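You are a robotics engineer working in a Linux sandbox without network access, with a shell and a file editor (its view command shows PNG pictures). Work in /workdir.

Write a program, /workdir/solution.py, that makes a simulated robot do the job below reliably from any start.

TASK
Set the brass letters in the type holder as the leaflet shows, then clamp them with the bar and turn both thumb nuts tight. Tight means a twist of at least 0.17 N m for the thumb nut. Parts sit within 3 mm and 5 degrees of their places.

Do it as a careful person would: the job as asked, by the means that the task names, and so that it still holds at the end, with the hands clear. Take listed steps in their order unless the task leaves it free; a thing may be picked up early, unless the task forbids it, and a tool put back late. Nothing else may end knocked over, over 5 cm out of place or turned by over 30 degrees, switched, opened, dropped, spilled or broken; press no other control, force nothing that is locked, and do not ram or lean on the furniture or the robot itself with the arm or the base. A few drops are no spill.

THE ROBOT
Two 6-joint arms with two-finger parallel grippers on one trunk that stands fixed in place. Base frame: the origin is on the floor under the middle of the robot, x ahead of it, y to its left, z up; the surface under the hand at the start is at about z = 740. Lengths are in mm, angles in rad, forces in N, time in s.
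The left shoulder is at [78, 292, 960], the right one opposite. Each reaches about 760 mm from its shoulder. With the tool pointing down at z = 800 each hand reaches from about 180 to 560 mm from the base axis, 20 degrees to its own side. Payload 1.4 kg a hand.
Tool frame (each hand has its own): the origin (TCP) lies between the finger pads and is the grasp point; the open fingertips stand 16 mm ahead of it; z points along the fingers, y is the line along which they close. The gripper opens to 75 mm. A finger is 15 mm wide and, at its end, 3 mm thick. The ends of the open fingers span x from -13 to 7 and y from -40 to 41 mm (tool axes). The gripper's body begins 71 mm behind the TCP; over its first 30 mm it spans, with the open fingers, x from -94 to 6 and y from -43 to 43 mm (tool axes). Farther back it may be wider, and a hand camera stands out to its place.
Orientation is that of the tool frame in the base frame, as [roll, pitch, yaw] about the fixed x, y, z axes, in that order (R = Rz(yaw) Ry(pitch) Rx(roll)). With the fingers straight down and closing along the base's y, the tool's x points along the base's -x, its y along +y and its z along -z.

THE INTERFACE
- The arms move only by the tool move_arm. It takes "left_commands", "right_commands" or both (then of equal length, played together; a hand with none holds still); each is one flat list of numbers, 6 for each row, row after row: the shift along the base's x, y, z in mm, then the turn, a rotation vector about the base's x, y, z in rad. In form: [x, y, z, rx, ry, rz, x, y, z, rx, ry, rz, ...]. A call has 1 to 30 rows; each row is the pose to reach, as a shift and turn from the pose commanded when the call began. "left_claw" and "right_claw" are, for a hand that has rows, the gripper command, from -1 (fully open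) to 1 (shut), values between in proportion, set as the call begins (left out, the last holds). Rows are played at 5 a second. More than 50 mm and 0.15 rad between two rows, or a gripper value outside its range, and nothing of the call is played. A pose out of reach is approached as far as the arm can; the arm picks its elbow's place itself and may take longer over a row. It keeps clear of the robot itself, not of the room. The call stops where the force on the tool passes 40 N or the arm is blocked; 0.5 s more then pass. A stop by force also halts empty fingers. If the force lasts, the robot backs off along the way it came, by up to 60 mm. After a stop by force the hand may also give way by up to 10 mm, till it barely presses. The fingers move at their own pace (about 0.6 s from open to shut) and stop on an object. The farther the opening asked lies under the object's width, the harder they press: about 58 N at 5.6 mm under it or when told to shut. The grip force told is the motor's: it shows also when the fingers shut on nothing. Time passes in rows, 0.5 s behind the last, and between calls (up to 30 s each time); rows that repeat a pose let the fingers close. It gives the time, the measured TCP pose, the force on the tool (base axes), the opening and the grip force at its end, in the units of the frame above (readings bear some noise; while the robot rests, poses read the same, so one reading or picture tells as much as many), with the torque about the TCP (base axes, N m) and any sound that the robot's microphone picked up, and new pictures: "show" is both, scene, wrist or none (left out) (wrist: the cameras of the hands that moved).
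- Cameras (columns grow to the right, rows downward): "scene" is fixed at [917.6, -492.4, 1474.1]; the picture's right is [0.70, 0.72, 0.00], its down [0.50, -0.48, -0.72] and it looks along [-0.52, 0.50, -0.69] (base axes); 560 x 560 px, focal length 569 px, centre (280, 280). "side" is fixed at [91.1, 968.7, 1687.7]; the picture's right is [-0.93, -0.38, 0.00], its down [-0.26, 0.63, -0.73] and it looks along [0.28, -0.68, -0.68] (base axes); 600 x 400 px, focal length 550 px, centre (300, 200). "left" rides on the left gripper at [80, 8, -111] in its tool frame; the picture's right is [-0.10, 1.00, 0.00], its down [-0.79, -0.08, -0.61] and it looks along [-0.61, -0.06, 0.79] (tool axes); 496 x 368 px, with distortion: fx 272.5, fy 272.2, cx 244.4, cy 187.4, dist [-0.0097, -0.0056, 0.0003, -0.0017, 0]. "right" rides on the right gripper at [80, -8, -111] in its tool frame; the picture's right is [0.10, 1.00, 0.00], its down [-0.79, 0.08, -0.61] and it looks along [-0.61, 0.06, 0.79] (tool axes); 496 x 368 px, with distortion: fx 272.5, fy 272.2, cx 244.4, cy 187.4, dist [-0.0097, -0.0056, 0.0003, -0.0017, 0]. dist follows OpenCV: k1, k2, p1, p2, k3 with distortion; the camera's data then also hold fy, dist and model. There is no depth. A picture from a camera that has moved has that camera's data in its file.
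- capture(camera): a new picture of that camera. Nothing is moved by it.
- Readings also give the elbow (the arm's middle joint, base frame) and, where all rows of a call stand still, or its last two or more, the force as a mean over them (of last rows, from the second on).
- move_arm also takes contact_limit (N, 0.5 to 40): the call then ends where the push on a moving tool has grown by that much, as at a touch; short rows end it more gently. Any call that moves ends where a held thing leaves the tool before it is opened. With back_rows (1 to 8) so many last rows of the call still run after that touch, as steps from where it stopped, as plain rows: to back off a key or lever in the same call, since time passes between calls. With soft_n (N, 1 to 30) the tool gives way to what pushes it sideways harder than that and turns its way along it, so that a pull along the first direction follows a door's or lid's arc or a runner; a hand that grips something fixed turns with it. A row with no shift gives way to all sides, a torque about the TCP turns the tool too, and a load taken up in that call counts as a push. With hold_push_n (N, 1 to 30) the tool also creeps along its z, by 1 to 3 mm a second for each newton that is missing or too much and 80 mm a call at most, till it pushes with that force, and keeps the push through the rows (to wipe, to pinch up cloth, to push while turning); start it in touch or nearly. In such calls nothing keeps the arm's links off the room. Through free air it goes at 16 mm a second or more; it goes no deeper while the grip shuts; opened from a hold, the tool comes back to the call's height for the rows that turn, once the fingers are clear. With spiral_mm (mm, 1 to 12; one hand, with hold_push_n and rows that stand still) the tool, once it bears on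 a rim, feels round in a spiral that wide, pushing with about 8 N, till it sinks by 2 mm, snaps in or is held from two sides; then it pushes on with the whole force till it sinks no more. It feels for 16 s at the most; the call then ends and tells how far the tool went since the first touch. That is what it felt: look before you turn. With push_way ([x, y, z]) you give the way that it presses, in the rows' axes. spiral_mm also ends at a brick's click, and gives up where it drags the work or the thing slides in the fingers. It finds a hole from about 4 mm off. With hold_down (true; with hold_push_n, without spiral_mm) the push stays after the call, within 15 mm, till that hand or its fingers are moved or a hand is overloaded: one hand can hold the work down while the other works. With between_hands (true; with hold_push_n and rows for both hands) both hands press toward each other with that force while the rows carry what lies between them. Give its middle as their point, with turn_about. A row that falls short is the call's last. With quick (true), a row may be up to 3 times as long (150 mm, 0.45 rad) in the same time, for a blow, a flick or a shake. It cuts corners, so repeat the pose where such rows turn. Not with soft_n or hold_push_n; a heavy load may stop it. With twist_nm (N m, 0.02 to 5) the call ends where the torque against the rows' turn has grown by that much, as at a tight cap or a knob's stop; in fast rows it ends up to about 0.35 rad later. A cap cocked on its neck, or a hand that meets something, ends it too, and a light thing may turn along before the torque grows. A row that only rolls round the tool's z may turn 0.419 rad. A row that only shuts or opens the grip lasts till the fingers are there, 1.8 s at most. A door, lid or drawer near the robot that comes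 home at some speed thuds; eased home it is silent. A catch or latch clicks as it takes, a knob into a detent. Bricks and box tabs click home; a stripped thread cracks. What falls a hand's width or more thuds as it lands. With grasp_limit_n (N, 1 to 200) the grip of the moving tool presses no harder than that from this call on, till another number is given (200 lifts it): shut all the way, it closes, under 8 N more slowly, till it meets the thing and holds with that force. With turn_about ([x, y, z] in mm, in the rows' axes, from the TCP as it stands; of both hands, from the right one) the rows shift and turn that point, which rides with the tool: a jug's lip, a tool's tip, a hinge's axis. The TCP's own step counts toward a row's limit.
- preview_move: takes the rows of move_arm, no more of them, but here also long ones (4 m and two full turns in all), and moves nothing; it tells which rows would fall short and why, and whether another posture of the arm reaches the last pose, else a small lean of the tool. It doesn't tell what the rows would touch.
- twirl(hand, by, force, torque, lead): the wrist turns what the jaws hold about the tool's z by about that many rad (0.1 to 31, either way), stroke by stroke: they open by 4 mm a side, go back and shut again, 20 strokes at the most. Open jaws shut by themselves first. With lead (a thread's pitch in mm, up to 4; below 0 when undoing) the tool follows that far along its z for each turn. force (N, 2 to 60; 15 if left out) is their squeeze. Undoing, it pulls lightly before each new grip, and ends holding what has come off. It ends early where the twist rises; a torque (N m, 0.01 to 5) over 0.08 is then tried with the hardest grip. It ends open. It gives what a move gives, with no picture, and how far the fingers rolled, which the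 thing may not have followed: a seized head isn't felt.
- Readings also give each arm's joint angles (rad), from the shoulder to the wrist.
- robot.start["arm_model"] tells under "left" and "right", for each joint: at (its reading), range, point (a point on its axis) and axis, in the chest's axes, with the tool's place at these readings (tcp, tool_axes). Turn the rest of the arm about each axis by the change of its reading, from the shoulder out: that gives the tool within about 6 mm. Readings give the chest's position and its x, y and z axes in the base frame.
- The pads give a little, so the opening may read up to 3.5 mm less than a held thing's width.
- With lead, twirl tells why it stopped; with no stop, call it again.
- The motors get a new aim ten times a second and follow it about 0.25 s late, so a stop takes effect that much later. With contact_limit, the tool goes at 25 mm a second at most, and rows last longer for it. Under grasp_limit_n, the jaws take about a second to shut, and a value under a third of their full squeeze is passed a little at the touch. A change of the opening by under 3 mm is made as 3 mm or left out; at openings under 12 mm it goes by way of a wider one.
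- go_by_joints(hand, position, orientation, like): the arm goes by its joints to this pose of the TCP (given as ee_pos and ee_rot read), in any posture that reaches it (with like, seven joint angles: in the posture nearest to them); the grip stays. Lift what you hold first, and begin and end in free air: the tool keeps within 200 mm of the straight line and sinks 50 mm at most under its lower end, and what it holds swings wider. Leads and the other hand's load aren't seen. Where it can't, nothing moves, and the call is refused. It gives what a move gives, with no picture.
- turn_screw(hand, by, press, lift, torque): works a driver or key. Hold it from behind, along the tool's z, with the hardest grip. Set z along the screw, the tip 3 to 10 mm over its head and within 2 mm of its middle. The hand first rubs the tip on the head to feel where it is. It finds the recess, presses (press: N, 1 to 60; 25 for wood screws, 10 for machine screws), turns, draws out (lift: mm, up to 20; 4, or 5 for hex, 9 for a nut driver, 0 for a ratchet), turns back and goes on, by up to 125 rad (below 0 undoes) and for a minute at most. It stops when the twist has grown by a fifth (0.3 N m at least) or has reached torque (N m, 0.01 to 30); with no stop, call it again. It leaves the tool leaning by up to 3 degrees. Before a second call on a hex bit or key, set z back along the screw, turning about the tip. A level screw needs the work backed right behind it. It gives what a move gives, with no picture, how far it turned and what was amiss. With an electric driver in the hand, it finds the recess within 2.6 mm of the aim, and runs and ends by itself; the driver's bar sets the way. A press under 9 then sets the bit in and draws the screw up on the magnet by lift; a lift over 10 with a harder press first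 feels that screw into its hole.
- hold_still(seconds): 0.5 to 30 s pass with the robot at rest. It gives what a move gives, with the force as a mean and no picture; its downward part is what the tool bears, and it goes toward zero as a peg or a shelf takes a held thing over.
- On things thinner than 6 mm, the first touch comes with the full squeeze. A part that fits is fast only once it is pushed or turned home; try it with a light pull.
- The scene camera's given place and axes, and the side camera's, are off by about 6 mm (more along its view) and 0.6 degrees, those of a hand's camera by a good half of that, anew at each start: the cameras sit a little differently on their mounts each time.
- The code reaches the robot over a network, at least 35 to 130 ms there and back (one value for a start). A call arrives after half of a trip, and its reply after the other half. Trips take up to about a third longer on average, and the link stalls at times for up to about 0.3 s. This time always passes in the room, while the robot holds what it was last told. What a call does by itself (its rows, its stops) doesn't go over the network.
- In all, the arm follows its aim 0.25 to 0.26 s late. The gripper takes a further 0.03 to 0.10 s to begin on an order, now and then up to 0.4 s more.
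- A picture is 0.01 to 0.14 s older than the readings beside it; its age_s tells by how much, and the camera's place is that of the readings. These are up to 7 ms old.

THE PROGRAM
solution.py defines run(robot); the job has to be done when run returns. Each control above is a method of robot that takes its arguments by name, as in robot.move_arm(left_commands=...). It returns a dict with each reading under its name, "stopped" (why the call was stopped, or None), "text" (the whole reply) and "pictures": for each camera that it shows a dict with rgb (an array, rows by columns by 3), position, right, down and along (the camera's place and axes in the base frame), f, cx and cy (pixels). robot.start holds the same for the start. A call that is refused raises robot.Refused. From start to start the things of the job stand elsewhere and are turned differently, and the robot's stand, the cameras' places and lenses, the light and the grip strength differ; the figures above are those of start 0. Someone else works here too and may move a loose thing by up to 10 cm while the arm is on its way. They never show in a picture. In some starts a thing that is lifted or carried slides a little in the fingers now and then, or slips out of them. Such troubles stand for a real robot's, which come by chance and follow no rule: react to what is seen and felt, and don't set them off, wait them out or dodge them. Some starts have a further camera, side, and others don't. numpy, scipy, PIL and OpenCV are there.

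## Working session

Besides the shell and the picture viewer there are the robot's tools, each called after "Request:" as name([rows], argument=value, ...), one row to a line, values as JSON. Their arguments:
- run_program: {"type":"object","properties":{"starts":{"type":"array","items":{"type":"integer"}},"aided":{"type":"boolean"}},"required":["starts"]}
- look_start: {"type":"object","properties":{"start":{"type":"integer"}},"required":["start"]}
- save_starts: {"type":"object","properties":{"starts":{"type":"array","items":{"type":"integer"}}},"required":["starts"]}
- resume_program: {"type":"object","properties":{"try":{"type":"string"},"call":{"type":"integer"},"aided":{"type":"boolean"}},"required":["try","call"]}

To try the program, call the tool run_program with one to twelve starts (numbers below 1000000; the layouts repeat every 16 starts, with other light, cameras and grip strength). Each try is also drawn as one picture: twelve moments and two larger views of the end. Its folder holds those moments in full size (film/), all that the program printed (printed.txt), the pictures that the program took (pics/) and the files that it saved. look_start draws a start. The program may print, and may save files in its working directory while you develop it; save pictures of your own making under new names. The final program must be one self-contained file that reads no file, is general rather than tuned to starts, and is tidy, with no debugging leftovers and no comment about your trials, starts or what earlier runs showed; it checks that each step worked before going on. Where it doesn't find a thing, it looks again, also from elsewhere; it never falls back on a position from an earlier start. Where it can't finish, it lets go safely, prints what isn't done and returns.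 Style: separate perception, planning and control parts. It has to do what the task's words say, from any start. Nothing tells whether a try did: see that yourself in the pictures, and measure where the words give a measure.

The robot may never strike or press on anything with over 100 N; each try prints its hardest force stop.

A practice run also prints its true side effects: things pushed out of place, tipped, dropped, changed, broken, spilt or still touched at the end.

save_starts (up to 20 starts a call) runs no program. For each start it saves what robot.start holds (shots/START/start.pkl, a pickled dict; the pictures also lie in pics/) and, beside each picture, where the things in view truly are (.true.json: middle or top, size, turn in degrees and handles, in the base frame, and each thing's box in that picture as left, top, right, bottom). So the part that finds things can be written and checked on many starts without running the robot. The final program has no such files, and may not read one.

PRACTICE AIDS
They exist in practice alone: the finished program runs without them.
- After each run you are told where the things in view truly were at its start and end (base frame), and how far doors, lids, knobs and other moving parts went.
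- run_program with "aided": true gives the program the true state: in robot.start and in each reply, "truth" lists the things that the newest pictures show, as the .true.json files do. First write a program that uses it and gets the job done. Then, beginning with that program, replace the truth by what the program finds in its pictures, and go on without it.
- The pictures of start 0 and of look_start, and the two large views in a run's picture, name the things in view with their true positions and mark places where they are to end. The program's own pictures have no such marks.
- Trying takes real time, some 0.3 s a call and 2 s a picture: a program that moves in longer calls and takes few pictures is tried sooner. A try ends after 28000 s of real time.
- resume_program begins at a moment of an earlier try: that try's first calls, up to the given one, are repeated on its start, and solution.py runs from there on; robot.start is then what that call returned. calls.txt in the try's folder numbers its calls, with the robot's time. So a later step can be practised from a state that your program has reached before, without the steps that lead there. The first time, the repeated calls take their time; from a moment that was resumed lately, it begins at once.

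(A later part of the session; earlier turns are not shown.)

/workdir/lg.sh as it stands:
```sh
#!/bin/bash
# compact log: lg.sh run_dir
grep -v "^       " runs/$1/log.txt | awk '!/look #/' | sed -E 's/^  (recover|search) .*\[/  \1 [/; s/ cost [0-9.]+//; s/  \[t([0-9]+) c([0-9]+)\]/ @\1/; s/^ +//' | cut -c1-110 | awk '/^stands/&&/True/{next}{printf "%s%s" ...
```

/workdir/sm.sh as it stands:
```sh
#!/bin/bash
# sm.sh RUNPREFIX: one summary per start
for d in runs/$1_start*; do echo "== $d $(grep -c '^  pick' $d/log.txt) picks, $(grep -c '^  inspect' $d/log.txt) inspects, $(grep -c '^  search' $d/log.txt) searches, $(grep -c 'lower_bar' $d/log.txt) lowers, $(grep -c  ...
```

Request:
run_program(starts=[1021,47,48,49,50,51,52,53,54,55,56,57])

```text
start 1021: the program ran to its end; ended at 3115 s after 1796 calls; force stops 0; side effects: none; picture: runs/046_start1021/film.png
truly, at the start (base frame, mm): type holder middle [380.0, -55.0, 758.0], turned -90.0 degrees; letter o block middle [178.0, 261.0, 750.0], turned 129.0 degrees; letter r block middle [321.0, 246.0, 763.0], turned -28.0 degrees; letter r block middle [447.0, -270.0, 763.0], turned -90.0 degrees; letter a block middle [421.0, 299.0, 763.0], turned -44.0 degrees; letter v block middle [252.0, -270.0, 763.0], turned -90.0 degrees; letter e block middle [397.0, 247.0, 763.0], turned -33.0 degrees; letter l block middle [435.0, 167.0, 763.0], turned 21.0 degrees; letter a block middle [177.0, 178.0, 750.0], turned -2.0 degrees; letter t block middle [193.0, -489.0, 755.0], turned 178.0 degrees; letter e block middle [342.0, 135.0, 763.0], turned -69.0 degrees; letter l block middle [179.0, 221.0, 755.0], turned 99.0 degrees; letter i block middle [283.0, 271.0, 763.0], turned 149.0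 degrees; letter e block middle [517.0, 224.0, 749.0], turned -168.0 degrees; letter r block middle [417.0, -505.0, 755.0], turned 19.0 degrees; clamp bar middle [350.0, -420.0, 760.0], turned 0.0 degrees
truly, at the end (base frame, mm): type holder middle [380.0, -55.0, 758.0], turned -90.0 degrees; letter o block middle [401.0, -115.0, 763.0], turned 90.0 degrees; letter r block middle [401.0, -94.0, 763.0], turned -90.0 degrees; letter r block middle [401.0, -74.0, 763.0], turned -90.0 degrees; letter a block middle [401.0, -54.0, 763.0], turned -90.0 degrees; letter v block middle [401.0, -33.0, 763.0], turned -90.0 degrees; letter e block middle [358.0, -22.0, 763.0], turned -90.0 degrees; letter l block middle [401.0, 4.0, 763.0], turned -90.0 degrees; letter a block middle [358.0, -109.0, 763.0], turned -90.0 degrees; letter t block middle [358.0, -89.0, 763.0], turned -90.0 degrees; letter e block middle [401.0, -13.0, 763.0], turned -90.0 degrees; letter l block middle [358.0, -53.0, 763.0], turned -90.0 degrees; letter i block middle [358.0, -38.0, 763.0], turned 90.0 degrees; letter e block middle [358.0, -70.0, 763.0], turned -90.0 degrees; letter r block middle [358.0, -3.0, 763.0], turned -90.0 degrees; clamp bar middle [380.0, -55.0, 763.0], turned 90.0 degrees
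The type is set and clamped.
END t3115 call 1796 mishaps 9 rows ['ORRAVEL', 'ATELIER'] F!(385,157,763) P!(258,227,763)

start 47: the program ran to its end; ended at 2141 s after 1202 calls; force stops 0; side effects: none; picture: runs/046_start47/film.png
truly, at the start (base frame, mm): type holder middle [430.0, -105.0, 758.0], turned -90.0 degrees; letter o block middle [277.0, 280.0, 763.0], turned 99.0 degrees; letter r block middle [303.0, 120.0, 763.0], turned -90.0 degrees; letter r block middle [483.0, -550.0, 755.0], turned -167.0 degrees; letter a block middle [345.0, 277.0, 763.0], turned -92.0 degrees; letter v block middle [237.0, -391.0, 758.0], turned -115.0 degrees; letter e block middle [364.0, 173.0, 763.0], turned 164.0 degrees; letter l block middle [572.0, 158.0, 748.0], turned -158.0 degrees; letter a block middle [465.0, 160.0, 763.0], turned -141.0 degrees; letter t block middle [367.0, -320.0, 763.0], turned -90.0 degrees; letter e block middle [512.0, 209.0, 763.0], turned -160.0 degrees; letter l block middle [234.0, 99.0, 755.0], turned 57.0 degrees; letter i block middle [374.0, 45.0, 746.0], turned 104.0 degrees; letter e block middle [215.0, 166.0, 750.0], turned 100.0 degrees; letter r block middle [432.0, -320.0, 763.0], turned -90.0 degrees; clamp bar middle [400.0, -470.0, 760.0], turned 0.0 degrees
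truly, at the end (base frame, mm): type holder middle [430.0, -105.0, 758.0], turned -90.0 degrees; letter o block middle [451.0, -165.0, 763.0], turned 90.0 degrees; letter r block middle [451.0, -124.0, 763.0], turned -90.0 degrees; letter r block middle [408.0, -53.0, 763.0], turned -90.0 degrees; letter a block middle [451.0, -104.0, 763.0], turned -90.0 degrees; letter v block middle [451.0, -83.0, 763.0], turned -90.0 degrees; letter e block middle [451.0, -63.0, 763.0], turned -90.0 degrees; letter l block middle [409.0, -103.0, 763.0], turned -90.0 degrees; letter a block middle [409.0, -159.0, 763.0], turned -90.0 degrees; letter t block middle [409.0, -139.0, 763.0], turned -90.0 degrees; letter e block middle [408.0, -120.0, 763.0], turned -90.0 degrees; letter l block middle [451.0, -46.0, 763.0], turned -90.0 degrees; letter i block middle [409.0, -88.0, 763.0], turned -90.0 degrees; letter e block middle [409.0, -72.0, 763.0], turned -90.0 degrees; letter r block middle [451.0, -144.0, 763.0], turned -90.0 degrees; clamp bar middle [430.0, -105.0, 763.0], turned 90.0 degrees
The type is set and clamped.
END t2141 call 1202 mishaps 1 rows ['ORRAVEL', 'ATELIER'] F!(428,130,763) P!(296,192,763)

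start 48: the program ran to its end; ended at 2199 s after 1188 calls; force stops 0; side effects: none; picture: runs/046_start48/film.png
truly, at the start (base frame, mm): type holder middle [480.0, -5.0, 758.0], turned -90.0 degrees; letter o block middle [311.0, 354.0, 763.0], turned 70.0 degrees; letter r block middle [412.0, 258.0, 763.0], turned -102.0 degrees; letter r block middle [547.0, -220.0, 763.0], turned -90.0 degrees; letter a block middle [536.0, 395.0, 763.0], turned -89.0 degrees; letter v block middle [352.0, -220.0, 763.0], turned -90.0 degrees; letter e block middle [618.0, 265.0, 749.0], turned 98.0 degrees; letter l block middle [413.0, 293.0, 763.0], turned -91.0 degrees; letter a block middle [537.0, 218.0, 763.0], turned -90.0 degrees; letter t block middle [417.0, -220.0, 763.0], turned -90.0 degrees; letter e block middle [324.0, 152.0, 750.0], turned -7.0 degrees; letter l block middle [264.0, 256.0, 750.0], turned 110.0 degrees; letter i block middle [464.0, 436.0, 746.0], turned -51.0 degrees; letter e block middle [529.0, 256.0, 763.0], turned -138.0 degrees; letter r block middle [482.0, -220.0, 763.0], turned -90.0 degrees; clamp bar middle [450.0, -370.0, 760.0], turned 0.0 degrees
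truly, at the end (base frame, mm): type holder middle [480.0, -5.0, 758.0], turned -90.0 degrees; letter o block middle [501.0, -65.0, 763.0], turned -90.0 degrees; letter r block middle [501.0, -24.0, 763.0], turned -90.0 degrees; letter r block middle [459.0, 47.0, 763.0], turned -90.0 degrees; letter a block middle [459.0, -59.0, 763.0], turned -90.0 degrees; letter v block middle [501.0, 17.0, 763.0], turned -90.0 degrees; letter e block middle [459.0, 27.0, 763.0], turned -90.0 degrees; letter l block middle [501.0, 54.0, 763.0], turned -90.0 degrees; letter a block middle [501.0, -4.0, 763.0], turned -90.0 degrees; letter t block middle [459.0, -39.0, 763.0], turned -90.0 degrees; letter e block middle [459.0, -21.0, 763.0], turned -90.0 degrees; letter l block middle [459.0, -3.0, 763.0], turned -90.0 degrees; letter i block middle [459.0, 12.0, 763.0], turned -90.0 degrees; letter e block middle [501.0, 37.0, 763.0], turned -90.0 degrees; letter r block middle [501.0, -44.0, 763.0], turned -90.0 degrees; clamp bar middle [479.0, -6.0, 763.0], turned 90.0 degrees
The type is set and clamped.
END t2199 call 1188 mishaps 0 rows ['ORRAVEL', 'ATELIER'] F!(475,231,763) P!(345,298,763)

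start 49: the program ran to its end; ended at 2088 s after 1182 calls; force stops 0; side effects: none; picture: runs/046_start49/film.png
truly, at the start (base frame, mm): type holder middle [380.0, -55.0, 758.0], turned -90.0 degrees; letter o block middle [264.0, 304.0, 763.0], turned 100.0 degrees; letter r block middle [449.0, 175.0, 763.0], turned -152.0 degrees; letter r block middle [448.0, -270.0, 763.0], turned -90.0 degrees; letter a block middle [496.0, 355.0, 755.0], turned 179.0 degrees; letter v block middle [253.0, -270.0, 763.0], turned -90.0 degrees; letter e block middle [173.0, 232.0, 749.0], turned -37.0 degrees; letter l block middle [309.0, 152.0, 763.0], turned 141.0 degrees; letter a block middle [235.0, 191.0, 763.0], turned 39.0 degrees; letter t block middle [181.0, -336.0, 755.0], turned -50.0 degrees; letter e block middle [343.0, 341.0, 763.0], turned 161.0 degrees; letter l block middle [214.0, 155.0, 763.0], turned -99.0 degrees; letter i block middle [208.0, 300.0, 763.0], turned 179.0 degrees; letter e block middle [344.0, 219.0, 763.0], turned -101.0 degrees; letter r block middle [383.0, -270.0, 763.0], turned -90.0 degrees; clamp bar middle [350.0, -420.0, 760.0], turned 0.0 degrees
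truly, at the end (base frame, mm): type holder middle [380.0, -55.0, 758.0], turned -90.0 degrees; letter o block middle [401.0, -115.0, 763.0], turned 90.0 degrees; letter r block middle [359.0, -3.0, 763.0], turned -90.0 degrees; letter r block middle [401.0, -74.0, 763.0], turned -90.0 degrees; letter a block middle [359.0, -109.0, 763.0], turned -90.0 degrees; letter v block middle [401.0, -33.0, 763.0], turned -90.0 degrees; letter e block middle [359.0, -22.0, 763.0], turned -90.0 degrees; letter l block middle [359.0, -53.0, 763.0], turned -90.0 degrees; letter a block middle [401.0, -54.0, 763.0], turned -90.0 degrees; letter t block middle [359.0, -89.0, 763.0], turned -90.0 degrees; letter e block middle [359.0, -70.0, 763.0], turned -90.0 degrees; letter l block middle [401.0, 5.0, 763.0], turned -90.0 degrees; letter i block middle [359.0, -38.0, 763.0], turned -90.0 degrees; letter e block middle [401.0, -13.0, 763.0], turned -90.0 degrees; letter r block middle [401.0, -94.0, 763.0], turned -90.0 degrees; clamp bar middle [380.0, -55.0, 763.0], turned 90.0 degrees
The type is set and clamped.
END t2088 call 1182 mishaps 7 rows ['ORRAVEL', 'ATELIER'] F!(383,168,763) P!(255,236,763)

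start 50: the program ran to its end; ended at 2207 s after 1197 calls; force stops 0; side effects: none; picture: runs/046_start50/film.png
truly, at the start (base frame, mm): type holder middle [530.0, -5.0, 758.0], turned -90.0 degrees; letter o block middle [382.0, 335.0, 763.0], turned -170.0 degrees; letter r block middle [403.0, 220.0, 763.0], turned -90.0 degrees; letter r block middle [397.0, -459.0, 755.0], turned -74.0 degrees; letter a block middle [586.0, 424.0, 750.0], turned -57.0 degrees; letter v block middle [532.0, -453.0, 755.0], turned 13.0 degrees; letter e block middle [643.0, 297.0, 763.0], turned -98.0 degrees; letter l block middle [573.0, 274.0, 763.0], turned 79.0 degrees; letter a block middle [365.0, 287.0, 763.0], turned -179.0 degrees; letter t block middle [467.0, -220.0, 763.0], turned -90.0 degrees; letter e block middle [399.0, 180.0, 763.0], turned 166.0 degrees; letter l block middle [471.0, 250.0, 763.0], turned 120.0 degrees; letter i block middle [473.0, 140.0, 746.0], turned -28.0 degrees; letter e block middle [607.0, 219.0, 763.0], turned 28.0 degrees; letter r block middle [532.0, -220.0, 763.0], turned -90.0 degrees; clamp bar middle [500.0, -370.0, 760.0], turned 0.0 degrees
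truly, at the end (base frame, mm): type holder middle [530.0, -5.0, 758.0], turned -90.0 degrees; letter o block middle [551.0, -65.0, 763.0], turned 90.0 degrees; letter r block middle [509.0, 46.0, 763.0], turned -90.0 degrees; letter r block middle [551.0, -24.0, 763.0], turned -90.0 degrees; letter a block middle [551.0, -4.0, 763.0], turned -90.0 degrees; letter v block middle [551.0, 17.0, 763.0], turned -90.0 degrees; letter e block middle [509.0, 27.0, 763.0], turned -90.0 degrees; letter l block middle [509.0, -3.0, 763.0], turned -90.0 degrees; letter a block middle [508.0, -59.0, 763.0], turned -90.0 degrees; letter t block middle [509.0, -39.0, 763.0], turned -90.0 degrees; letter e block middle [509.0, -21.0, 763.0], turned -90.0 degrees; letter l block middle [551.0, 54.0, 763.0], turned -90.0 degrees; letter i block middle [509.0, 12.0, 763.0], turned 90.0 degrees; letter e block middle [551.0, 37.0, 763.0], turned -90.0 degrees; letter r block middle [551.0, -44.0, 763.0], turned -90.0 degrees; clamp bar middle [529.0, -6.0, 763.0], turned 90.0 degrees
The type is set and clamped.
END t2207 call 1197 mishaps 2 rows ['ORRAVEL', 'ATELIER'] F!(533,221,763) P!(403,286,763)

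start 51: the program ran to its end; ended at 1902 s after 1055 calls; force stops 0; side effects: none; picture: runs/046_start51/film.png
truly, at the start (base frame, mm): type holder middle [380.0, -5.0, 758.0], turned -90.0 degrees; letter o block middle [421.0, 327.0, 763.0], turned 94.0 degrees; letter r block middle [398.0, 227.0, 763.0], turned 38.0 degrees; letter r block middle [256.0, -435.0, 755.0], turned 105.0 degrees; letter a block middle [279.0, 332.0, 763.0], turned -130.0 degrees; letter v block middle [190.0, -242.0, 755.0], turned -13.0 degrees; letter e block middle [542.0, 258.0, 755.0], turned 81.0 degrees; letter l block middle [209.0, 233.0, 763.0], turned -2.0 degrees; letter a block middle [301.0, 267.0, 763.0], turned -64.0 degrees; letter t block middle [192.0, -292.0, 755.0], turned -87.0 degrees; letter e block middle [371.0, 362.0, 763.0], turned 26.0 degrees; letter l block middle [282.0, 217.0, 763.0], turned -89.0 degrees; letter i block middle [307.0, 130.0, 750.0], turned 4.0 degrees; letter e block middle [448.0, 260.0, 763.0], turned 102.0 degrees; letter r block middle [382.0, -220.0, 763.0], turned -90.0 degrees; clamp bar middle [350.0, -370.0, 760.0], turned 0.0 degrees
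truly, at the end (base frame, mm): type holder middle [380.0, -5.0, 758.0], turned -90.0 degrees; letter o block middle [401.0, -65.0, 763.0], turned 90.0 degrees; letter r block middle [359.0, 47.0, 763.0], turned -90.0 degrees; letter r block middle [401.0, -24.0, 763.0], turned -90.0 degrees; letter a block middle [359.0, -59.0, 763.0], turned -90.0 degrees; letter v block middle [401.0, 17.0, 763.0], turned -90.0 degrees; letter e block middle [359.0, -20.0, 763.0], turned -90.0 degrees; letter l block middle [359.0, -3.0, 763.0], turned -90.0 degrees; letter a block middle [401.0, -4.0, 763.0], turned -90.0 degrees; letter t block middle [359.0, -39.0, 763.0], turned -90.0 degrees; letter e block middle [401.0, 37.0, 763.0], turned -90.0 degrees; letter l block middle [401.0, 54.0, 763.0], turned -90.0 degrees; letter i block middle [359.0, 12.0, 763.0], turned 90.0 degrees; letter e block middle [359.0, 28.0, 763.0], turned -90.0 degrees; letter r block middle [401.0, -44.0, 763.0], turned -90.0 degrees; clamp bar middle [379.0, -5.0, 763.0], turned 90.0 degrees
The type is set and clamped.
END t1902 call 1055 mishaps 1 rows ['ORRAVEL', 'ATELIER'] P!(219,277,763) F!(349,211,763)

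start 52: the program ran to its end; ended at 2206 s after 1210 calls; force stops 0; side effects: none; picture: runs/046_start52/film.png
truly, at the start (base frame, mm): type holder middle [530.0, -5.0, 758.0], turned -90.0 degrees; letter o block middle [543.0, 436.0, 750.0], turned 158.0 degrees; letter r block middle [597.0, 263.0, 763.0], turned -131.0 degrees; letter r block middle [598.0, -220.0, 763.0], turned -90.0 degrees; letter a block middle [597.0, 311.0, 763.0], turned 134.0 degrees; letter v block middle [403.0, -220.0, 763.0], turned -90.0 degrees; letter e block middle [535.0, 257.0, 763.0], turned 37.0 degrees; letter l block middle [439.0, 254.0, 763.0], turned 87.0 degrees; letter a block middle [480.0, 279.0, 763.0], turned -44.0 degrees; letter t block middle [468.0, -220.0, 763.0], turned -90.0 degrees; letter e block middle [560.0, 357.0, 763.0], turned 11.0 degrees; letter l block middle [326.0, 202.0, 755.0], turned 43.0 degrees; letter i block middle [419.0, 140.0, 750.0], turned 173.0 degrees; letter e block middle [367.0, 296.0, 763.0], turned -165.0 degrees; letter r block middle [548.0, -459.0, 755.0], turned -126.0 degrees; clamp bar middle [500.0, -370.0, 760.0], turned 0.0 degrees
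truly, at the end (base frame, mm): type holder middle [530.0, -5.0, 758.0], turned -90.0 degrees; letter o block middle [551.0, -65.0, 763.0], turned 90.0 degrees; letter r block middle [509.0, 47.0, 763.0], turned -90.0 degrees; letter r block middle [551.0, -24.0, 763.0], turned -90.0 degrees; letter a block middle [509.0, -59.0, 763.0], turned -90.0 degrees; letter v block middle [551.0, 17.0, 763.0], turned -90.0 degrees; letter e block middle [509.0, -20.0, 763.0], turned -90.0 degrees; letter l block middle [509.0, -3.0, 763.0], turned -90.0 degrees; letter a block middle [551.0, -4.0, 763.0], turned -90.0 degrees; letter t block middle [509.0, -39.0, 763.0], turned -90.0 degrees; letter e block middle [551.0, 37.0, 763.0], turned -90.0 degrees; letter l block middle [551.0, 55.0, 763.0], turned -90.0 degrees; letter i block middle [509.0, 12.0, 763.0], turned -90.0 degrees; letter e block middle [509.0, 28.0, 763.0], turned -90.0 degrees; letter r block middle [551.0, -44.0, 763.0], turned -90.0 degrees; clamp bar middle [530.0, -6.0, 763.0], turned 90.0 degrees
The type is set and clamped.
END t2206 call 1210 mishaps 1 rows ['ORRAVEL', 'ATELIER'] F!(540,220,763) P!(407,285,763)

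start 53: the program ran to its end; ended at 2085 s after 1082 calls; force stops 0; side effects: none; picture: runs/046_start53/film.png
truly, at the start (base frame, mm): type holder middle [480.0, -105.0, 758.0], turned -90.0 degrees; letter o block middle [353.0, 250.0, 763.0], turned -90.0 degrees; letter r block middle [353.0, 120.0, 763.0], turned -90.0 degrees; letter r block middle [547.0, -320.0, 763.0], turned -90.0 degrees; letter a block middle [423.0, 234.0, 763.0], turned 98.0 degrees; letter v block middle [458.0, -539.0, 755.0], turned 65.0 degrees; letter e block middle [534.0, 109.0, 763.0], turned 65.0 degrees; letter l block middle [523.0, 190.0, 763.0], turned -144.0 degrees; letter a block middle [586.0, 170.0, 763.0], turned 93.0 degrees; letter t block middle [282.0, -400.0, 755.0], turned 120.0 degrees; letter e block middle [416.0, 45.0, 750.0], turned 166.0 degrees; letter l block middle [308.0, 184.0, 763.0], turned -169.0 degrees; letter i block middle [413.0, 292.0, 763.0], turned -128.0 degrees; letter e block middle [424.0, 127.0, 763.0], turned 60.0 degrees; letter r block middle [482.0, -320.0, 763.0], turned -90.0 degrees; clamp bar middle [450.0, -470.0, 760.0], turned 0.0 degrees
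truly, at the end (base frame, mm): type holder middle [480.0, -105.0, 758.0], turned -90.0 degrees; letter o block middle [501.0, -165.0, 763.0], turned -90.0 degrees; letter r block middle [459.0, -53.0, 763.0], turned -90.0 degrees; letter r block middle [501.0, -124.0, 763.0], turned -90.0 degrees; letter a block middle [501.0, -104.0, 763.0], turned -90.0 degrees; letter v block middle [501.0, -83.0, 763.0], turned -90.0 degrees; letter e block middle [459.0, -72.0, 763.0], turned -90.0 degrees; letter l block middle [459.0, -103.0, 763.0], turned -90.0 degrees; letter a block middle [458.0, -159.0, 763.0], turned -90.0 degrees; letter t block middle [459.0, -139.0, 763.0], turned -90.0 degrees; letter e block middle [501.0, -63.0, 763.0], turned -90.0 degrees; letter l block middle [501.0, -45.0, 763.0], turned -90.0 degrees; letter i block middle [459.0, -88.0, 763.0], turned 90.0 degrees; letter e block middle [459.0, -120.0, 763.0], turned -90.0 degrees; letter r block middle [501.0, -144.0, 763.0], turned -90.0 degrees; clamp bar middle [480.0, -106.0, 763.0], turned 90.0 degrees
The type is set and clamped.
END t2085 call 1082 mishaps 0 rows ['ORRAVEL', 'ATELIER'] F!(481,117,763) P!(351,182,763)

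start 54: the program ran to its end; ended at 2466 s after 1358 calls; force stops 0; side effects: none; picture: runs/046_start54/film.png
truly, at the start (base frame, mm): type holder middle [530.0, -5.0, 758.0], turned -90.0 degrees; letter o block middle [485.0, 331.0, 763.0], turned -26.0 degrees; letter r block middle [355.0, 285.0, 763.0], turned -117.0 degrees; letter r block middle [597.0, -220.0, 763.0], turned -90.0 degrees; letter a block middle [431.0, 427.0, 750.0], turned 19.0 degrees; letter v block middle [330.0, -303.0, 755.0], turned -62.0 degrees; letter e block middle [512.0, 271.0, 763.0], turned 90.0 degrees; letter l block middle [464.0, 259.0, 763.0], turned 73.0 degrees; letter a block middle [403.0, 231.0, 763.0], turned 20.0 degrees; letter t block middle [616.0, -445.0, 755.0], turned 61.0 degrees; letter e block middle [616.0, 329.0, 763.0], turned 106.0 degrees; letter l block middle [354.0, 240.0, 763.0], turned 134.0 degrees; letter i block middle [411.0, 169.0, 763.0], turned 68.0 degrees; letter e block middle [593.0, 247.0, 763.0], turned 99.0 degrees; letter r block middle [416.0, -443.0, 755.0], turned -172.0 degrees; clamp bar middle [500.0, -370.0, 760.0], turned 0.0 degrees
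truly, at the end (base frame, mm): type holder middle [530.0, -5.0, 758.0], turned -90.0 degrees; letter o block middle [551.0, -65.0, 763.0], turned 90.0 degrees; letter r block middle [551.0, -24.0, 763.0], turned -90.0 degrees; letter r block middle [509.0, 47.0, 763.0], turned -90.0 degrees; letter a block middle [508.0, -59.0, 763.0], turned -90.0 degrees; letter v block middle [551.0, 17.0, 763.0], turned -90.0 degrees; letter e block middle [551.0, 37.0, 763.0], turned -90.0 degrees; letter l block middle [551.0, 54.0, 763.0], turned -90.0 degrees; letter a block middle [551.0, -4.0, 763.0], turned -90.0 degrees; letter t block middle [509.0, -39.0, 763.0], turned -90.0 degrees; letter e block middle [509.0, 28.0, 763.0], turned -90.0 degrees; letter l block middle [509.0, -3.0, 763.0], turned -90.0 degrees; letter i block middle [509.0, 12.0, 763.0], turned -90.0 degrees; letter e block middle [509.0, -20.0, 763.0], turned -90.0 degrees; letter r block middle [551.0, -44.0, 763.0], turned -90.0 degrees; clamp bar middle [529.0, -5.0, 763.0], turned 90.0 degrees
The type is set and clamped.
END t2466 call 1358 mishaps 2 rows ['ORRAVEL', 'ATELIER'] F!(530,209,763) P!(400,274,763)

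start 55: the program ran to its end; ended at 1967 s after 1066 calls; force stops 0; side effects: none; picture: runs/046_start55/film.png
truly, at the start (base frame, mm): type holder middle [430.0, -5.0, 758.0], turned -90.0 degrees; letter o block middle [503.0, 325.0, 763.0], turned 155.0 degrees; letter r block middle [259.0, 225.0, 763.0], turned 160.0 degrees; letter r block middle [497.0, -220.0, 763.0], turned -90.0 degrees; letter a block middle [214.0, 372.0, 750.0], turned -90.0 degrees; letter v block middle [302.0, -220.0, 763.0], turned -90.0 degrees; letter e block middle [531.0, 224.0, 763.0], turned 56.0 degrees; letter l block middle [389.0, 248.0, 763.0], turned -43.0 degrees; letter a block middle [572.0, 308.0, 750.0], turned 87.0 degrees; letter t block middle [367.0, -220.0, 763.0], turned -90.0 degrees; letter e block middle [455.0, 384.0, 763.0], turned -146.0 degrees; letter l block middle [463.0, 287.0, 763.0], turned 177.0 degrees; letter i block middle [390.0, 378.0, 763.0], turned 104.0 degrees; letter e block middle [423.0, 287.0, 763.0], turned 77.0 degrees; letter r block middle [432.0, -220.0, 763.0], turned -90.0 degrees; clamp bar middle [400.0, -370.0, 760.0], turned 0.0 degrees
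truly, at the end (base frame, mm): type holder middle [430.0, -5.0, 758.0], turned -90.0 degrees; letter o block middle [451.0, -65.0, 763.0], turned 90.0 degrees; letter r block middle [409.0, 46.0, 763.0], turned -90.0 degrees; letter r block middle [451.0, -24.0, 763.0], turned -90.0 degrees; letter a block middle [409.0, -59.0, 763.0], turned -90.0 degrees; letter v block middle [451.0, 17.0, 763.0], turned -90.0 degrees; letter e block middle [409.0, -21.0, 763.0], turned -90.0 degrees; letter l block middle [451.0, 54.0, 763.0], turned -90.0 degrees; letter a block middle [451.0, -4.0, 763.0], turned -90.0 degrees; letter t block middle [409.0, -39.0, 763.0], turned -90.0 degrees; letter e block middle [409.0, 27.0, 763.0], turned -90.0 degrees; letter l block middle [409.0, -3.0, 763.0], turned -90.0 degrees; letter i block middle [409.0, 12.0, 763.0], turned 90.0 degrees; letter e block middle [451.0, 37.0, 763.0], turned -90.0 degrees; letter r block middle [451.0, -44.0, 763.0], turned -90.0 degrees; clamp bar middle [430.0, -6.0, 763.0], turned 90.0 degrees
The type is set and clamped.
END t1967 call 1066 mishaps 0 rows ['ORRAVEL', 'ATELIER'] F!(442,216,763) P!(312,281,763)

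start 56: the program ran to its end; ended at 2392 s after 1289 calls; force stops 0; side effects: none; picture: runs/046_start56/film.png
truly, at the start (base frame, mm): type holder middle [530.0, -155.0, 758.0], turned -90.0 degrees; letter o block middle [438.0, 237.0, 763.0], turned -7.0 degrees; letter r block middle [353.0, 65.0, 755.0], turned 1.0 degrees; letter r block middle [565.0, -590.0, 755.0], turned 177.0 degrees; letter a block middle [545.0, 276.0, 750.0], turned -156.0 degrees; letter v block middle [337.0, -372.0, 759.0], turned 41.0 degrees; letter e block middle [650.0, 116.0, 763.0], turned 129.0 degrees; letter l block middle [432.0, 45.0, 763.0], turned -27.0 degrees; letter a block middle [459.0, 106.0, 763.0], turned -176.0 degrees; letter t block middle [458.0, -607.0, 755.0], turned 158.0 degrees; letter e block middle [650.0, 191.0, 763.0], turned -61.0 degrees; letter l block middle [495.0, 77.0, 763.0], turned -90.0 degrees; letter i block middle [480.0, 238.0, 763.0], turned -108.0 degrees; letter e block middle [506.0, 141.0, 763.0], turned 108.0 degrees; letter r block middle [532.0, -370.0, 763.0], turned -90.0 degrees; clamp bar middle [500.0, -520.0, 760.0], turned 0.0 degrees
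truly, at the end (base frame, mm): type holder middle [530.0, -155.0, 758.0], turned -90.0 degrees; letter o block middle [551.0, -215.0, 763.0], turned 90.0 degrees; letter r block middle [551.0, -174.0, 763.0], turned -90.0 degrees; letter r block middle [509.0, -103.0, 763.0], turned -90.0 degrees; letter a block middle [509.0, -209.0, 763.0], turned -90.0 degrees; letter v block middle [551.0, -133.0, 763.0], turned -90.0 degrees; letter e block middle [509.0, -123.0, 763.0], turned -90.0 degrees; letter l block middle [551.0, -94.0, 763.0], turned -90.0 degrees; letter a block middle [551.0, -154.0, 763.0], turned -90.0 degrees; letter t block middle [509.0, -189.0, 763.0], turned -90.0 degrees; letter e block middle [509.0, -171.0, 763.0], turned -90.0 degrees; letter l block middle [509.0, -153.0, 763.0], turned -90.0 degrees; letter i block middle [509.0, -138.0, 763.0], turned 90.0 degrees; letter e block middle [551.0, -113.0, 763.0], turned -90.0 degrees; letter r block middle [551.0, -194.0, 763.0], turned -90.0 degrees; clamp bar middle [529.0, -156.0, 763.0], turned 90.0 degrees
The type is set and clamped.
END t2392 call 1289 mishaps 4 rows ['ORRAVEL', 'ATELIER'] F!(541,73,763) P!(408,134,763)

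start 57: the program ran to its end; ended at 1795 s after 1015 calls; force stops 0; side effects: none; picture: runs/046_start57/film.png
truly, at the start (base frame, mm): type holder middle [380.0, -155.0, 758.0], turned -90.0 degrees; letter o block middle [455.0, 29.0, 763.0], turned -99.0 degrees; letter r block middle [305.0, 78.0, 763.0], turned -19.0 degrees; letter r block middle [447.0, -370.0, 763.0], turned -90.0 degrees; letter a block middle [424.0, 221.0, 763.0], turned 23.0 degrees; letter v block middle [307.0, -594.0, 755.0], turned -51.0 degrees; letter e block middle [412.0, 76.0, 763.0], turned 10.0 degrees; letter l block middle [198.0, 97.0, 763.0], turned -61.0 degrees; letter a block middle [303.0, 149.0, 763.0], turned 2.0 degrees; letter t block middle [317.0, -370.0, 763.0], turned -90.0 degrees; letter e block middle [366.0, 160.0, 763.0], turned 22.0 degrees; letter l block middle [213.0, 138.0, 763.0], turned -175.0 degrees; letter i block middle [532.0, 244.0, 750.0], turned -90.0 degrees; letter e block middle [482.0, 90.0, 763.0], turned -121.0 degrees; letter r block middle [382.0, -370.0, 763.0], turned -90.0 degrees; clamp bar middle [350.0, -520.0, 760.0], turned 0.0 degrees
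truly, at the end (base frame, mm): type holder middle [380.0, -155.0, 758.0], turned -90.0 degrees; letter o block middle [401.0, -215.0, 763.0], turned -90.0 degrees; letter r block middle [359.0, -102.0, 763.0], turned -90.0 degrees; letter r block middle [401.0, -194.0, 763.0], turned -90.0 degrees; letter a block middle [359.0, -209.0, 763.0], turned -90.0 degrees; letter v block middle [401.0, -133.0, 763.0], turned -90.0 degrees; letter e block middle [359.0, -170.0, 763.0], turned -90.0 degrees; letter l block middle [359.0, -153.0, 763.0], turned -90.0 degrees; letter a block middle [401.0, -154.0, 763.0], turned -90.0 degrees; letter t block middle [359.0, -189.0, 763.0], turned -90.0 degrees; letter e block middle [401.0, -113.0, 763.0], turned -90.0 degrees; letter l block middle [401.0, -95.0, 763.0], turned -90.0 degrees; letter i block middle [359.0, -138.0, 763.0], turned 90.0 degrees; letter e block middle [359.0, -122.0, 763.0], turned -90.0 degrees; letter r block middle [401.0, -174.0, 763.0], turned -90.0 degrees; clamp bar middle [379.0, -155.0, 763.0], turned 90.0 degrees
The type is set and clamped.
END t1794 call 1015 mishaps 0 rows ['ORRAVEL', 'ATELIER'] F!(372,63,763) P!(246,135,763)
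```

```bash
cd /workdir && ./sm.sh 046 | cut -c1-150; grep -h "pull_tight" runs/046_start*/log.txt | awk '{printf "%s ", $2} END {print ""}'; ./lg.sh 046_start1021 | grep -v "^sank\|^turn\|^nut_h\|^bar end\|^locate\|^close_in" | cut -c1-330 | head -48
```

```text
== runs/046_start1021 44 picks, 42 inspects, 14 searches, 0 lowers, 6 touches, 7 make_room; END t3115 call 1796 mishaps 9 ro
      3 Trying again: the left arm stopped: out of reach.
      2 Trying again: the right arm stopped: stopped in row 6 (right hand): the held thing left the tool; the commande
      2 Trying again: the right arm stopped: out of reach.
      2      STOPPED stopped in row 6 (right hand): the held thing left the tool; the commanded pose is now the measur
      1 Trying again: the nut is not as it was.
      1 Trying again: the left arm finds no way there.
== runs/046_start47 29 picks, 20 inspects, 1 searches, 0 lowers, 4 touches, 0 make_room; END t2141 call 1202 mishaps 1 ro
      1 Trying again: the O is not as it was.
== runs/046_start48 27 picks, 19 inspects, 0 searches, 1 lowers, 16 touches, 0 make_room; END t2199 call 1188 mishaps 0 ro
== runs/046_start49 32 picks, 7 inspects, 0 searches, 0 lowers, 8 touches, 1 make_room; END t2088 call 1182 mishaps 7 ro
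      5 Trying again: the left arm finds no way there.
      1 Trying again: the right arm stopped: out of reach.
      1 Trying again: the A is not as it was.
== runs/046_start50 27 picks, 9 inspects, 0 searches, 2 lowers, 16 touches, 0 make_room; END t2207 call 1197 mishaps 2 ro
      1 Trying again: the right arm stopped: stopped in row 28 (right hand): the held thing left the tool; the command
      1 Trying again: the right arm stopped: stopped in row 27 (right hand): the held thing left the tool; the command
      1      STOPPED stopped in row 28 (right hand): the held thing left the tool; the commanded pose is now the measu
      1      STOPPED stopped in row 27 (right hand): the held thing left the tool; the commanded pose is now the measu
== runs/046_start51 23 picks, 9 inspects, 0 searches, 0 lowers, 6 touches, 0 make_room; END t1902 call 1055 mishaps 1 ro
      1 Trying again: the right arm stopped: stopped in row 6 (right hand): the held thing left the tool; the commande
      1      STOPPED stopped in row 6 (right hand): the held thing left the tool; the commanded pose is now the measur
== runs/046_start52 26 picks, 7 inspects, 0 searches, 1 lowers, 10 touches, 0 make_room; END t2206 call 1210 mishaps 1 ro
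      1 Trying again: the left arm stopped: stopped in row 5 (left hand): the held thing left the tool; the commanded 
      1      STOPPED stopped in row 5 (left hand): the held thing left the tool; the commanded pose is now the measure
== runs/046_start53 23 picks, 5 inspects, 0 searches, 1 lowers, 9 touches, 0 make_room; END t2085 call 1082 mishaps 0 ro
== runs/046_start54 30 picks, 20 inspects, 13 searches, 1 lowers, 14 touches, 0 make_room; END t2466 call 1358 mishaps 2 ro
      1 Trying again: the right arm stopped: stopped in row 5 (right hand): the held thing left the tool; the commande
      1 Trying again: the left arm stopped: stopped in row 10 (left hand): the held thing left the tool; the commanded
      1      STOPPED stopped in row 5 (right hand): the held thing left the tool; the commanded pose is now the measur
      1      STOPPED stopped in row 10 (left hand): the held thing left the tool; the commanded pose is now the measur
== runs/046_start55 23 picks, 14 inspects, 0 searches, 0 lowers, 5 touches, 0 make_room; END t1967 call 1066 mishaps 0 ro
== runs/046_start56 29 picks, 11 inspects, 0 searches, 1 lowers, 11 touches, 0 make_room; END t2392 call 1289 mishaps 4 ro
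      1 Trying again: the right arm stopped: stopped in row 6 (right hand): the held thing left the tool; the commande
      1 Trying again: the right arm stopped: stopped in row 5 (right hand): the held thing left the tool; the commande
      1 Trying again: the right arm stopped: stopped in row 15 (right hand): the held thing left the tool; the command
      1 Trying again: the left arm does not reach that far.
      1      STOPPED stopped in row 6 (right hand): the held thing left the tool; the commanded pose is now the measur
      1      STOPPED stopped in row 5 (right hand): the held thing left the tool; the commanded pose is now the measur
      1      STOPPED stopped in row 15 (right hand): the held thing left the tool; the commanded pose is now the measu
== runs/046_start57 20 picks, 11 inspects, 13 searches, 0 lowers, 7 touches, 0 make_room; END t1794 call 1015 mishaps 0 ro
0.27 0.08 0.27 0.27 0.06 0.29 0.30 0.32 0.29 0.28 0.37 0.08 0.27 0.27 0.29 0.28 0.31 0.34 0.28 0.11 0.27 0.32 0.30 0.08 0.27 0.28 0.31 0.36 0.27 0.26 0.04 0.26 0.29 0.33 0.29 0.35 0.33 0.07 0.28 0.28 0.27 0.09 0.34 0.39 
take_stock  @76
inspect lump?(514,201,753) @103; inspect lump?(181,177,753) @116; inspect lump?(184,255,753) @122; inspect I?(182,259,750 t96) @126; inspect lump?(185,259,753) @139; Trying again: the right arm stopped: out of reach.; recover [t144 c87]; Trying again: the right arm stopped: out of reach.; recover [t146 c89]; break_free right [21
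survey done t158 [375.1 -66.6  -0.  354.6 224.6  -0.    0.    0.    0. ]
E!(343,125,763) R(326,237,763) F(385,158,763) I!(289,263,763) E!(402,235,763) L!(437,154,763) A!(428,286,763) 
take_stock  @219
inspect lump?(516,206,753) @245; inspect lump?(181,177,753) @253; inspect lump?(184,255,753) @259; inspect lump?(180,261,753) @262; inspect T?(184,256,750 t90) @269; preview: right hand would fall short: row 30 (row 30: the arm would m ... (row 30: the arm would meet the robo
preview: right hand would fall short: row 30 (row 30: the arm would m ... (row 30: the arm would meet the robo
preview: right hand would fall short: row 29, 30 (row 29: the arm wou ... (row 29: the arm would meet the robo
preview: right hand would fall short: row 30 (row 30: the arm would m ... (row 30: the arm would meet the robo
inspect nut?(190,172,752 t90) @315; inspect nut?(190,173,752 t90) @332; inspect L?(180,173,748 t90) @336; search [t336 c214]
search [t350 c220]
search [t354 c223]
search [t357 c226]
search [t360 c229]
search [t364 c232]
search [t367 c235]
search [t370 c238]
inspect lump?(447,-350,761) @373; search [t376 c244]
search [t379 c247]
inspect lump?(357,-385,761) @381; search [t385 c253]
search [t388 c256]
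search [t392 c259]
search [t395 c262]
make_room T?(184,257,750 t90) @400
pick L!(183,215,755) left w17 last @400; put [275. 160. 748.] tilt 0 @422
make_room T?(184,257,750 t90) @438
pick lump?(184,257,753) left w38 last @438; Trying again: the left arm stopped: out of reach.; recover [t456 c295]; make_room T?(180,173,750 t90) @464
pick lump?(180,173,753) left w38 last @464; put [375. 400. 740.] tilt 0 @480
inspect V?(377,399,751 t90) @496; inspect V?(375,399,751 t90) @501; inspect V?(375,399,751 t90) @511; make_room lump?(177,258,753) @522
inspect lump?(177,258,753) @522; make_room V?(184,256,751 t90) @528
pick lump?(184,256,753) left w38 last @528; preview: left hand would fall short: row 20 (row 20: the arm would me ... (row 20: the arm would meet the robo
Trying again: the left arm stopped: out of reach.; recover [t537 c338]; pick lump?(174,252,753) left w38 last @548; Trying again: the left arm stopped: out of reach.; recover [t555 c347]; break_free left [188.6 247.8 798.3] @556
make_room lump?(183,257,753) @567
inspect lump?(183,257,753) @567; make_room V?(184,256,751 t90) @575
pick lump?(184,256,753) left w38 last @575; preview: left hand would fall short: row 18, 19, 20 (row 18: the arm  ... (row 18: the arm would meet the robo
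preview: left hand would fall short: row 23 (row 23: the arm would me ... (row 23: the arm would meet the robo
preview: left hand would fall short: row 22 (row 22: the arm would me ... (row 22: the arm would meet the robo
preview: left hand would fall short: row 28 (row 28: the arm would me ... (row 28: the arm would meet the robo
Trying again: the left arm finds no way there.; recover [t575 c360]; pick T?(184,256,750 t96) left w19  @584; put [362.3 287.3 759.8] tilt 96 @603
inspect V?(356,300,759 t90) @616; inspect V?(355,301,759 t90) @620; inspect V?(356,299,759 t90) @631; pick V?(355,301,759 t90) left w18 last @641; put [355. 300. 748.] tilt 0 @663
take_stock  @680
inspect lump?(516,207,753) @704; inspect lump?(375,399,753) @714; inspect L?(521,208,748 t90) @719; inspect nut?(373,408,752 t90) @724; inspect L?(522,208,748 t90) @732; inspect nut?(373,408,752 t90) @739; proofread  @783
pick O!(360,297,763) left w18 last @787; seat O @804
stands O False 0.93 [1.  0.9] -1.7
pick R!(444,-285,763) right w18 last @845; close_in [-0.3 -1.4  2.4] x1 [-1.7 -0.2  0.8]
seat R @861
pick O!(395,-127,763) right w18 last @888; put [255. -60. 740.] tilt 0 @902
pick R(327,236,763) left w18 last @915; seat R @942
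```

```bash
cd /workdir && awk '/seat O/{f=1} f{print} /put \[255. -60/{if(f)exit}' runs/046_start1021/log.txt | grep -v "^       " | cut -c1-140 | head -30; ./lg.sh 046_start1021 | grep -v "^sank\|^turn\|^nut_h\|^bar end\|^locate\|^close_in\|^preview" | cut -c1-250 | sed -n 42,100p
```

```text
  seat O  [t804 c488]
     look #126 l t810 n173 jump [ 0.9 -0.1  0.3] held [ 3.8  0.3 -0.4 -0.1  4.1 -0.1] f0.75 o0.78
     look #127 l t818 n174 jump [0.6 0.2 0.4] held [-0.2 -0.   0.4 -0.   0.4 -0. ] f0.78 o0.68
     look #128 l t833 n155 jump [-0.2 -0.1  0. ]
     stands O False 0.93 [1.  0.9] -1.7
     look #129 r t845 n109 jump [-1.5  0.3 -0.6]
     stands O True 0.98 [1.1 0.9] 1.0
  pick R!(444,-285,763) right w18 cost 1.1 last  [t845 c509]
     look #130 r t852 n77 jump [-0.5  1.2 -0.2]
     close_in [-0.3 -1.4  2.4] x1 [-1.7 -0.2  0.8]
  seat R  [t861 c519]
     look #131 r t865 n141 jump [0.3 0.4 0.2] held [-0.7 -0.1 -0.4  0.1  0.1 -0.1] f0.90 o0.85
     look #132 r t873 n138 jump [-0.8 -0.5 -1.3] held [-0.1 -0.  -0.   0.1 -0.  -0.1] f0.92 o0.62
     look #133 r t888 n149 jump [0.9 0.5 0.2]
     stands R True 0.98 [0.6 0.9] -0.5
  pick O!(395,-127,763) right w18 cost 1.2 last  [t888 c535]
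     look #134 r t892 n147 jump [-0.3  0.4 -0.9]
  put [255. -60. 740.] tilt 0  [t902 c545]
pick R(327,236,763) left w18 last @915; seat R @942
stands R False 0.47 [4.2 3.1] -2.2
stands R False 0.15 [-0.4  7.8] 2.6
proofread  @983
stands O False 0.48 [ 1.1 -3.3] -9.0
stands O False 0.48 [ 1.1 -3.4] -9.0
stands O False 0.30 [ 0.7 -3. ] -0.9
pick R!(394,-100,763) right w18 last @991; close_in [ 0.9 -0.7  2.6] x1 [-0.6  0.  -0.2]
put [ 335. -300.  748.] tilt 0 @1008
pick R!(395,-120,763) right w20 last @1022; put [ 255. -160.  740.] tilt 0 @1035
pick O!(255,-60,755) right w18 last @1047; seat O @1058
pick R!(336,-300,763) right w18 last @1079; seat R @1094
pick R!(253,-162,755) right w18 last @1117; seat R @1130
pick A!(429,285,763) left w18 last @1157; seat A @1174
stands A False 0.85 [1.1 0.2] -1.2
pick V!(240,-277,763) right w18 last @1210; STOPPED stopped in row 6 (right hand): the held thing left the tool; the commanded pose is now the measured on
Trying again: the right arm stopped: stopped in row 6 (right hand): the held thing left the tool; the commande; recover [t1229 c753]; shut to 0.0
pick V!(247,-276,763) right w18 last @1236; seat V @1250
pick A!(397,-66,763) right w18 last @1272; put [255. -60. 740.] tilt 0 @1284
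pick E!(403,234,763) left w18 last @1296; close_in [-2.4 -0.7  1.2] x1 [-2.1 -0.   1. ]
seat E @1320
stands E False 0.52 [4.7 0.8] -1.0
stands E False 0.09 [-0.1  3.7] -1.2
proofread  @1352
stands O False nan [0. 0.] 0.0
stands O False nan [0. 0.] 0.0
stands A False 0.69 [1.8 2.8] -1.4
stands A False 0.73 [2. 2.] -3.4
stands A False 0.41 [2.8 4.4] -0.6
pick E!(397,-38,763) right w18 last @1374; put [ 255. -160.  740.] tilt 0 @1391
pick V!(397,-58,763) right w18 last @1405; put [ 295. -320.  748.] tilt 0 @1421
pick A!(258,-62,755) right w18 last @1434; seat A @1451
pick V!(297,-319,763) right w18 last @1471; seat V @1488
pick E!(344,124,763) left w18 last @1518; seat E @1537
stands E False 0.84 [1.  0.2] -0.6
pick L!(438,153,763) left w18 last @1567; seat L @1585
pick T?(523,209,750 t90) left w18  @1618; close_in [ 0.7  0.7 -3.9] x3 [0.6 0.1 0.3]
put [395.  274.8 757.5] tilt 90 @1645
inspect L?(394,259,756 t90) @1659; inspect L?(393,261,756 t90) @1670; inspect L?(394,260,756 t90) @1681; pick L?(393,261,756 t90) right w18 last @1691; put [ 295. -320.  748.] tilt 0 @1715
inspect T!(173,-495,755) @1732; inspect E!(255,-159,755) @1739; inspect E!(256,-160,755) @1752; inspect E!(301,-323,763) @1756; inspect R!(406,-521,755) @1760; inspect R!(397,-518,755) @1773; inspect T!(173,-495,755) @1776; inspect E!(299,-318,763) @
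put [253.7 -56.4 742.8] tilt 15 @1815
inspect V(252,-56,755) @1831; pick A!(252,-54,755) right w18 last @1846; seat A @1859
STOPPED stopped in row 6 (right hand): the held thing left the tool; the commanded pose is now the measured on
Trying again: the right arm stopped: stopped in row 6 (right hand): the held thing left the tool; the commande; recover [t1864 c1134]; shut to 0.0
proofread  @1871
stands O False nan [0. 0.] 0.0
stands O False nan [0. 0.] 0.0
inspect A!(353,-111,763) @1878; pick A!(353,-110,763) right w18 last @1881; seat A @1893
pick T!(173,-495,755) right w18 last @1915; seat T @1932
pick E!(301,-324,763) right w18 last @1962; seat E @1977
pick L!(274,162,763) left w18 last @2002; seat L @2023
pick I!(290,262,763) left w18 last @2048; seat I @2061
pick E!(256,-159,755) right w18 last @2083; seat E @2105
pick R!(397,-518,755) right w20  @2133; put [255. -60. 740.] tilt 0 @2150
pick R!(256,-60,755) right w18 last @2169; seat R @2181
proofread  @2211
stands O False nan [0. 0.] 0.0
stands O False nan [0. 0.] 0.0
stands L False nan [0. 0.] 0.0
```

```bash
cd /workdir && sed -n 345,465p src/45_world.py
```

```text
        bar.pose = bar_between(*holes)
        return True

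    def nut_height(self, view, end):
        """The height of the underside of a nut on a stud; None if the view shows no nut there."""
        masks, spread = (view.hidden, view.hidden), np.diag([0.5, 0.5, 5, 0, 0, 0])
        fits = [fit_part(view, "nut", self.holder @ pose(STUDS[end] + height * Z), spread, masks, (5, 3, 2, 2), False)
                for height in np.arange(CLAMPED - 2, STUD_TOP + 2, 3)]
        fit = max(fits, key=lambda fit: agreement(view, fit, masks))
        return fit.pose[2, 3] - TABLE if agreement(view, fit, masks) > 0.5 else None

    def find_held(self, view, thing):
        """Where a held part sits between the fingers; None if it does not show.

        The picture tells little along the line of sight, so the grasp is trusted unless the part has clearly slid.
        """
        axes, masks = np.kron(np.eye(2), view.tool[:3, :3]), (view.hidden, view.hidden)
        snug = axes * [0.8, 0.3, 0.8, 0.006, 0.015, 0.006]
        slid = np.c_[axes * [1.5, 0.3, 1.5, 0.006, 0.08, 0.006], axes[:, [0, 2]] @ axes[2, [0, 2]] * 4]
        if thing.kind == "bar":
            fit = fit_bar([view], [view.hidden], thing.pose, [0.3, 0, 1, 0.03, 0.003, 0.006], 0, 20)
            return fit if fit.outline > 0.5 else None
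        if not thing.read:
            return None
        if thing.kind == "nut":  # in the hand's shadow its bore hardly shows
            fits = [fit_part(view, "nut", thing.pose, snug, masks, (5, 3, 2, 2), False)]
            fits += [fit_part(view, "nut", shifted(thing.pose, -drop * Z), slid, masks, (5, 3, 2, 2), False) for drop in (0, 5)]
            fit = max(fits, key=lambda fit: agreement(view, fit, masks) + 0.15 * (fit is fits[0]))
            return fit if fit.outline > 0.25 and cover(view, "nut", fit.pose, masks)[0] > 0.6 else None
        shows = lambda fit: fit.face > 0.88 or (fit.outline > 0.4 and not fit.face < 0.7)
        fit = fit_part(view, thing.kind, thing.pose, snug, masks, (5, 3, 2, 2))
        if shows(fit) and norm(gap(fit.pose, thing.pose)[:3]) < 2.5:
            return fit
        starts = [thing.pose]
        if face_sight(view, thing.pose)[0] > 0.35:
            starts.append(read_face(view, thing.pose, 9, (thing.kind,), [0], view.hidden)[0][2])
        fits = [fit_part(view, thing.kind, start, slid, masks, (8, 5, 3, 2, 2)) for start in starts]
        fit = max(fits, key=lambda fit: np.nan_to_num(fit.face) + 0.1 * np.nan_to_num(fit.outline))
        return fit if shows(fit) else None

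    def pinpoint(self, view, thing):
        """A thing's pose as it stands to the camera of this view, trusting the picture more than the heights."""
        if thing.kind == "bar":
            fit = fit_bar([view], [view.hidden], thing.pose, [2, 0, 0, 0, 0, 0.007], 4, 6)
            return fit.pose if fit.outline > 0.6 else thing.pose
        masks = self.masks(view, thing.middle, thing)
        fit = fit_part(view, thing.kind, thing.pose, np.diag([4, 4, 1.5, 0.01, 0.01, 0.08]), masks, (3, 2, 2),
                       thing.read and thing.kind != "nut")
        return fit.pose if fit.face > 0.8 or fit.outline > 0.5 else thing.pose

    def surplus(self, thing):
        """Whether more parts have been taken for this one's kind than the kit has."""
        return sum(other.read and other.kind == thing.kind for other in self.things) > KIT.count(thing.kind)

    def on_holder(self, thing):
        """Whether a part reaches over the holder, or stands hard by its slots."""
        points = abs(carry(inv(self.holder) @ thing.pose, SHAPES[thing.kind].points))
        return bool((points[:, :2] < np.add(HOLDER_HALF, (4, 0))).all(1).any())

    def stud_under(self, thing):
        """The end at whose stud a part seems to sit; None if it is at neither."""
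        near = norm(carry(inv(self.holder), thing.middle) - STUDS - THREAD_TOP * Z) < 25
        return int(np.argmax(near)) if near.any() else None

    def stands(self, view, kind, place):
        """Whether a view shows this letter, rather than any other, within the tolerance of this pose."""
        if face_sight(view, place)[0] < 0.6:
            return False
        guesses = read_face(view, place, 6, tuple(WIDTHS), [0, np.pi], view.hidden)
        rivals = [guess for guess in guesses[:2] if guess[0] != kind]
        fit, *others = [fit_part(view, letter, found, LEVEL, (view.hidden, 1 + view.hidden), (2, 2, 2))
                        for letter, _, found in read_face(view, place, 6, (kind,), [0], view.hidden) + rivals]
        if any(evidence(other.kind, other.face) > evidence(kind, fit.face) + 2 for other in others):
            return False
        error = gap(fit.pose, place)
        return fit.face > 0.85 and norm(error[:3]) < 2.8 and norm(error[3:]) < 5 * DEG

    def crowded(self, place, kind):
        """Whether a part at this pose would meet another."""
        points = carry(place, SHAPES[kind].points)
        return any(depth_in(points, solid).min() < 4 for thing in self.things for solid in thing.solids())

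    def settled(self, thing):
        """The pose to which a part falls that was let go on an edge."""
        turn = shifted(thing.pose, -thing.pose[:3, 3])
        if thing.kind == "nut":
            return resting("nut", RESTS[0], thing.middle, self.grounds(thing.middle)[0])
        ups = RESTS[:, 2, :3] @ turn[:3, :3].T
        axis = np.cross(ups[np.argmax(ups[:, 2])], Z)
        fallen = thing.middle + 17 * np.cross(axis, Z)
        return resting(thing.kind, spin(unit(axis), np.arcsin(norm(axis))) @ turn, fallen, self.grounds(fallen)[0])

    def merge(self, thing):
        """Of things that take up the same place, keep one that is set, or else this one."""
        clashes = lambda a, b: b.kind != "bar" and norm(a.middle - b.middle) < (23 if "lump" in (a.kind, b.kind) else 13)
        if any(other.done and clashes(thing, other) for other in self.things):
            self.things.remove(thing)
        else:
            reach = lambda other: 22 if other.kind == "lump" and thing.read else 11
            self.things = [other for other in self.things if other is thing or other.done or other.kind == "bar"
                           or norm((other.middle - thing.middle)[:2]) > reach(other)]

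    def observe(self, view):
        """Bring the things up to date with a view."""
        self.views += 1
        for thing in sorted(self.things, key=lambda thing: (not thing.read, norm(thing.middle - view.eye))):
            near = norm(thing.middle - view.eye) < 370 and unit(view.eye - thing.middle)[2] > 0.35
            if thing not in self.things or not near or thing.kind == "bar" and (thing.done or self.on_holder(thing)):
                continue
            if view.shows(view.project(thing.middle)) and self.in_sight(view, thing.middle):
                there = self.follow_bar(view, thing) if thing.kind == "bar" else self.follow(view, thing)
                if thing.done:
                    self.doubt |= not there
                elif not there:
                    self.things.remove(thing)
                    self.lost = thing.middle if thing.read else self.lost
                elif thing.seen == self.views:
                    self.merge(thing)
        self.discover(view)
```

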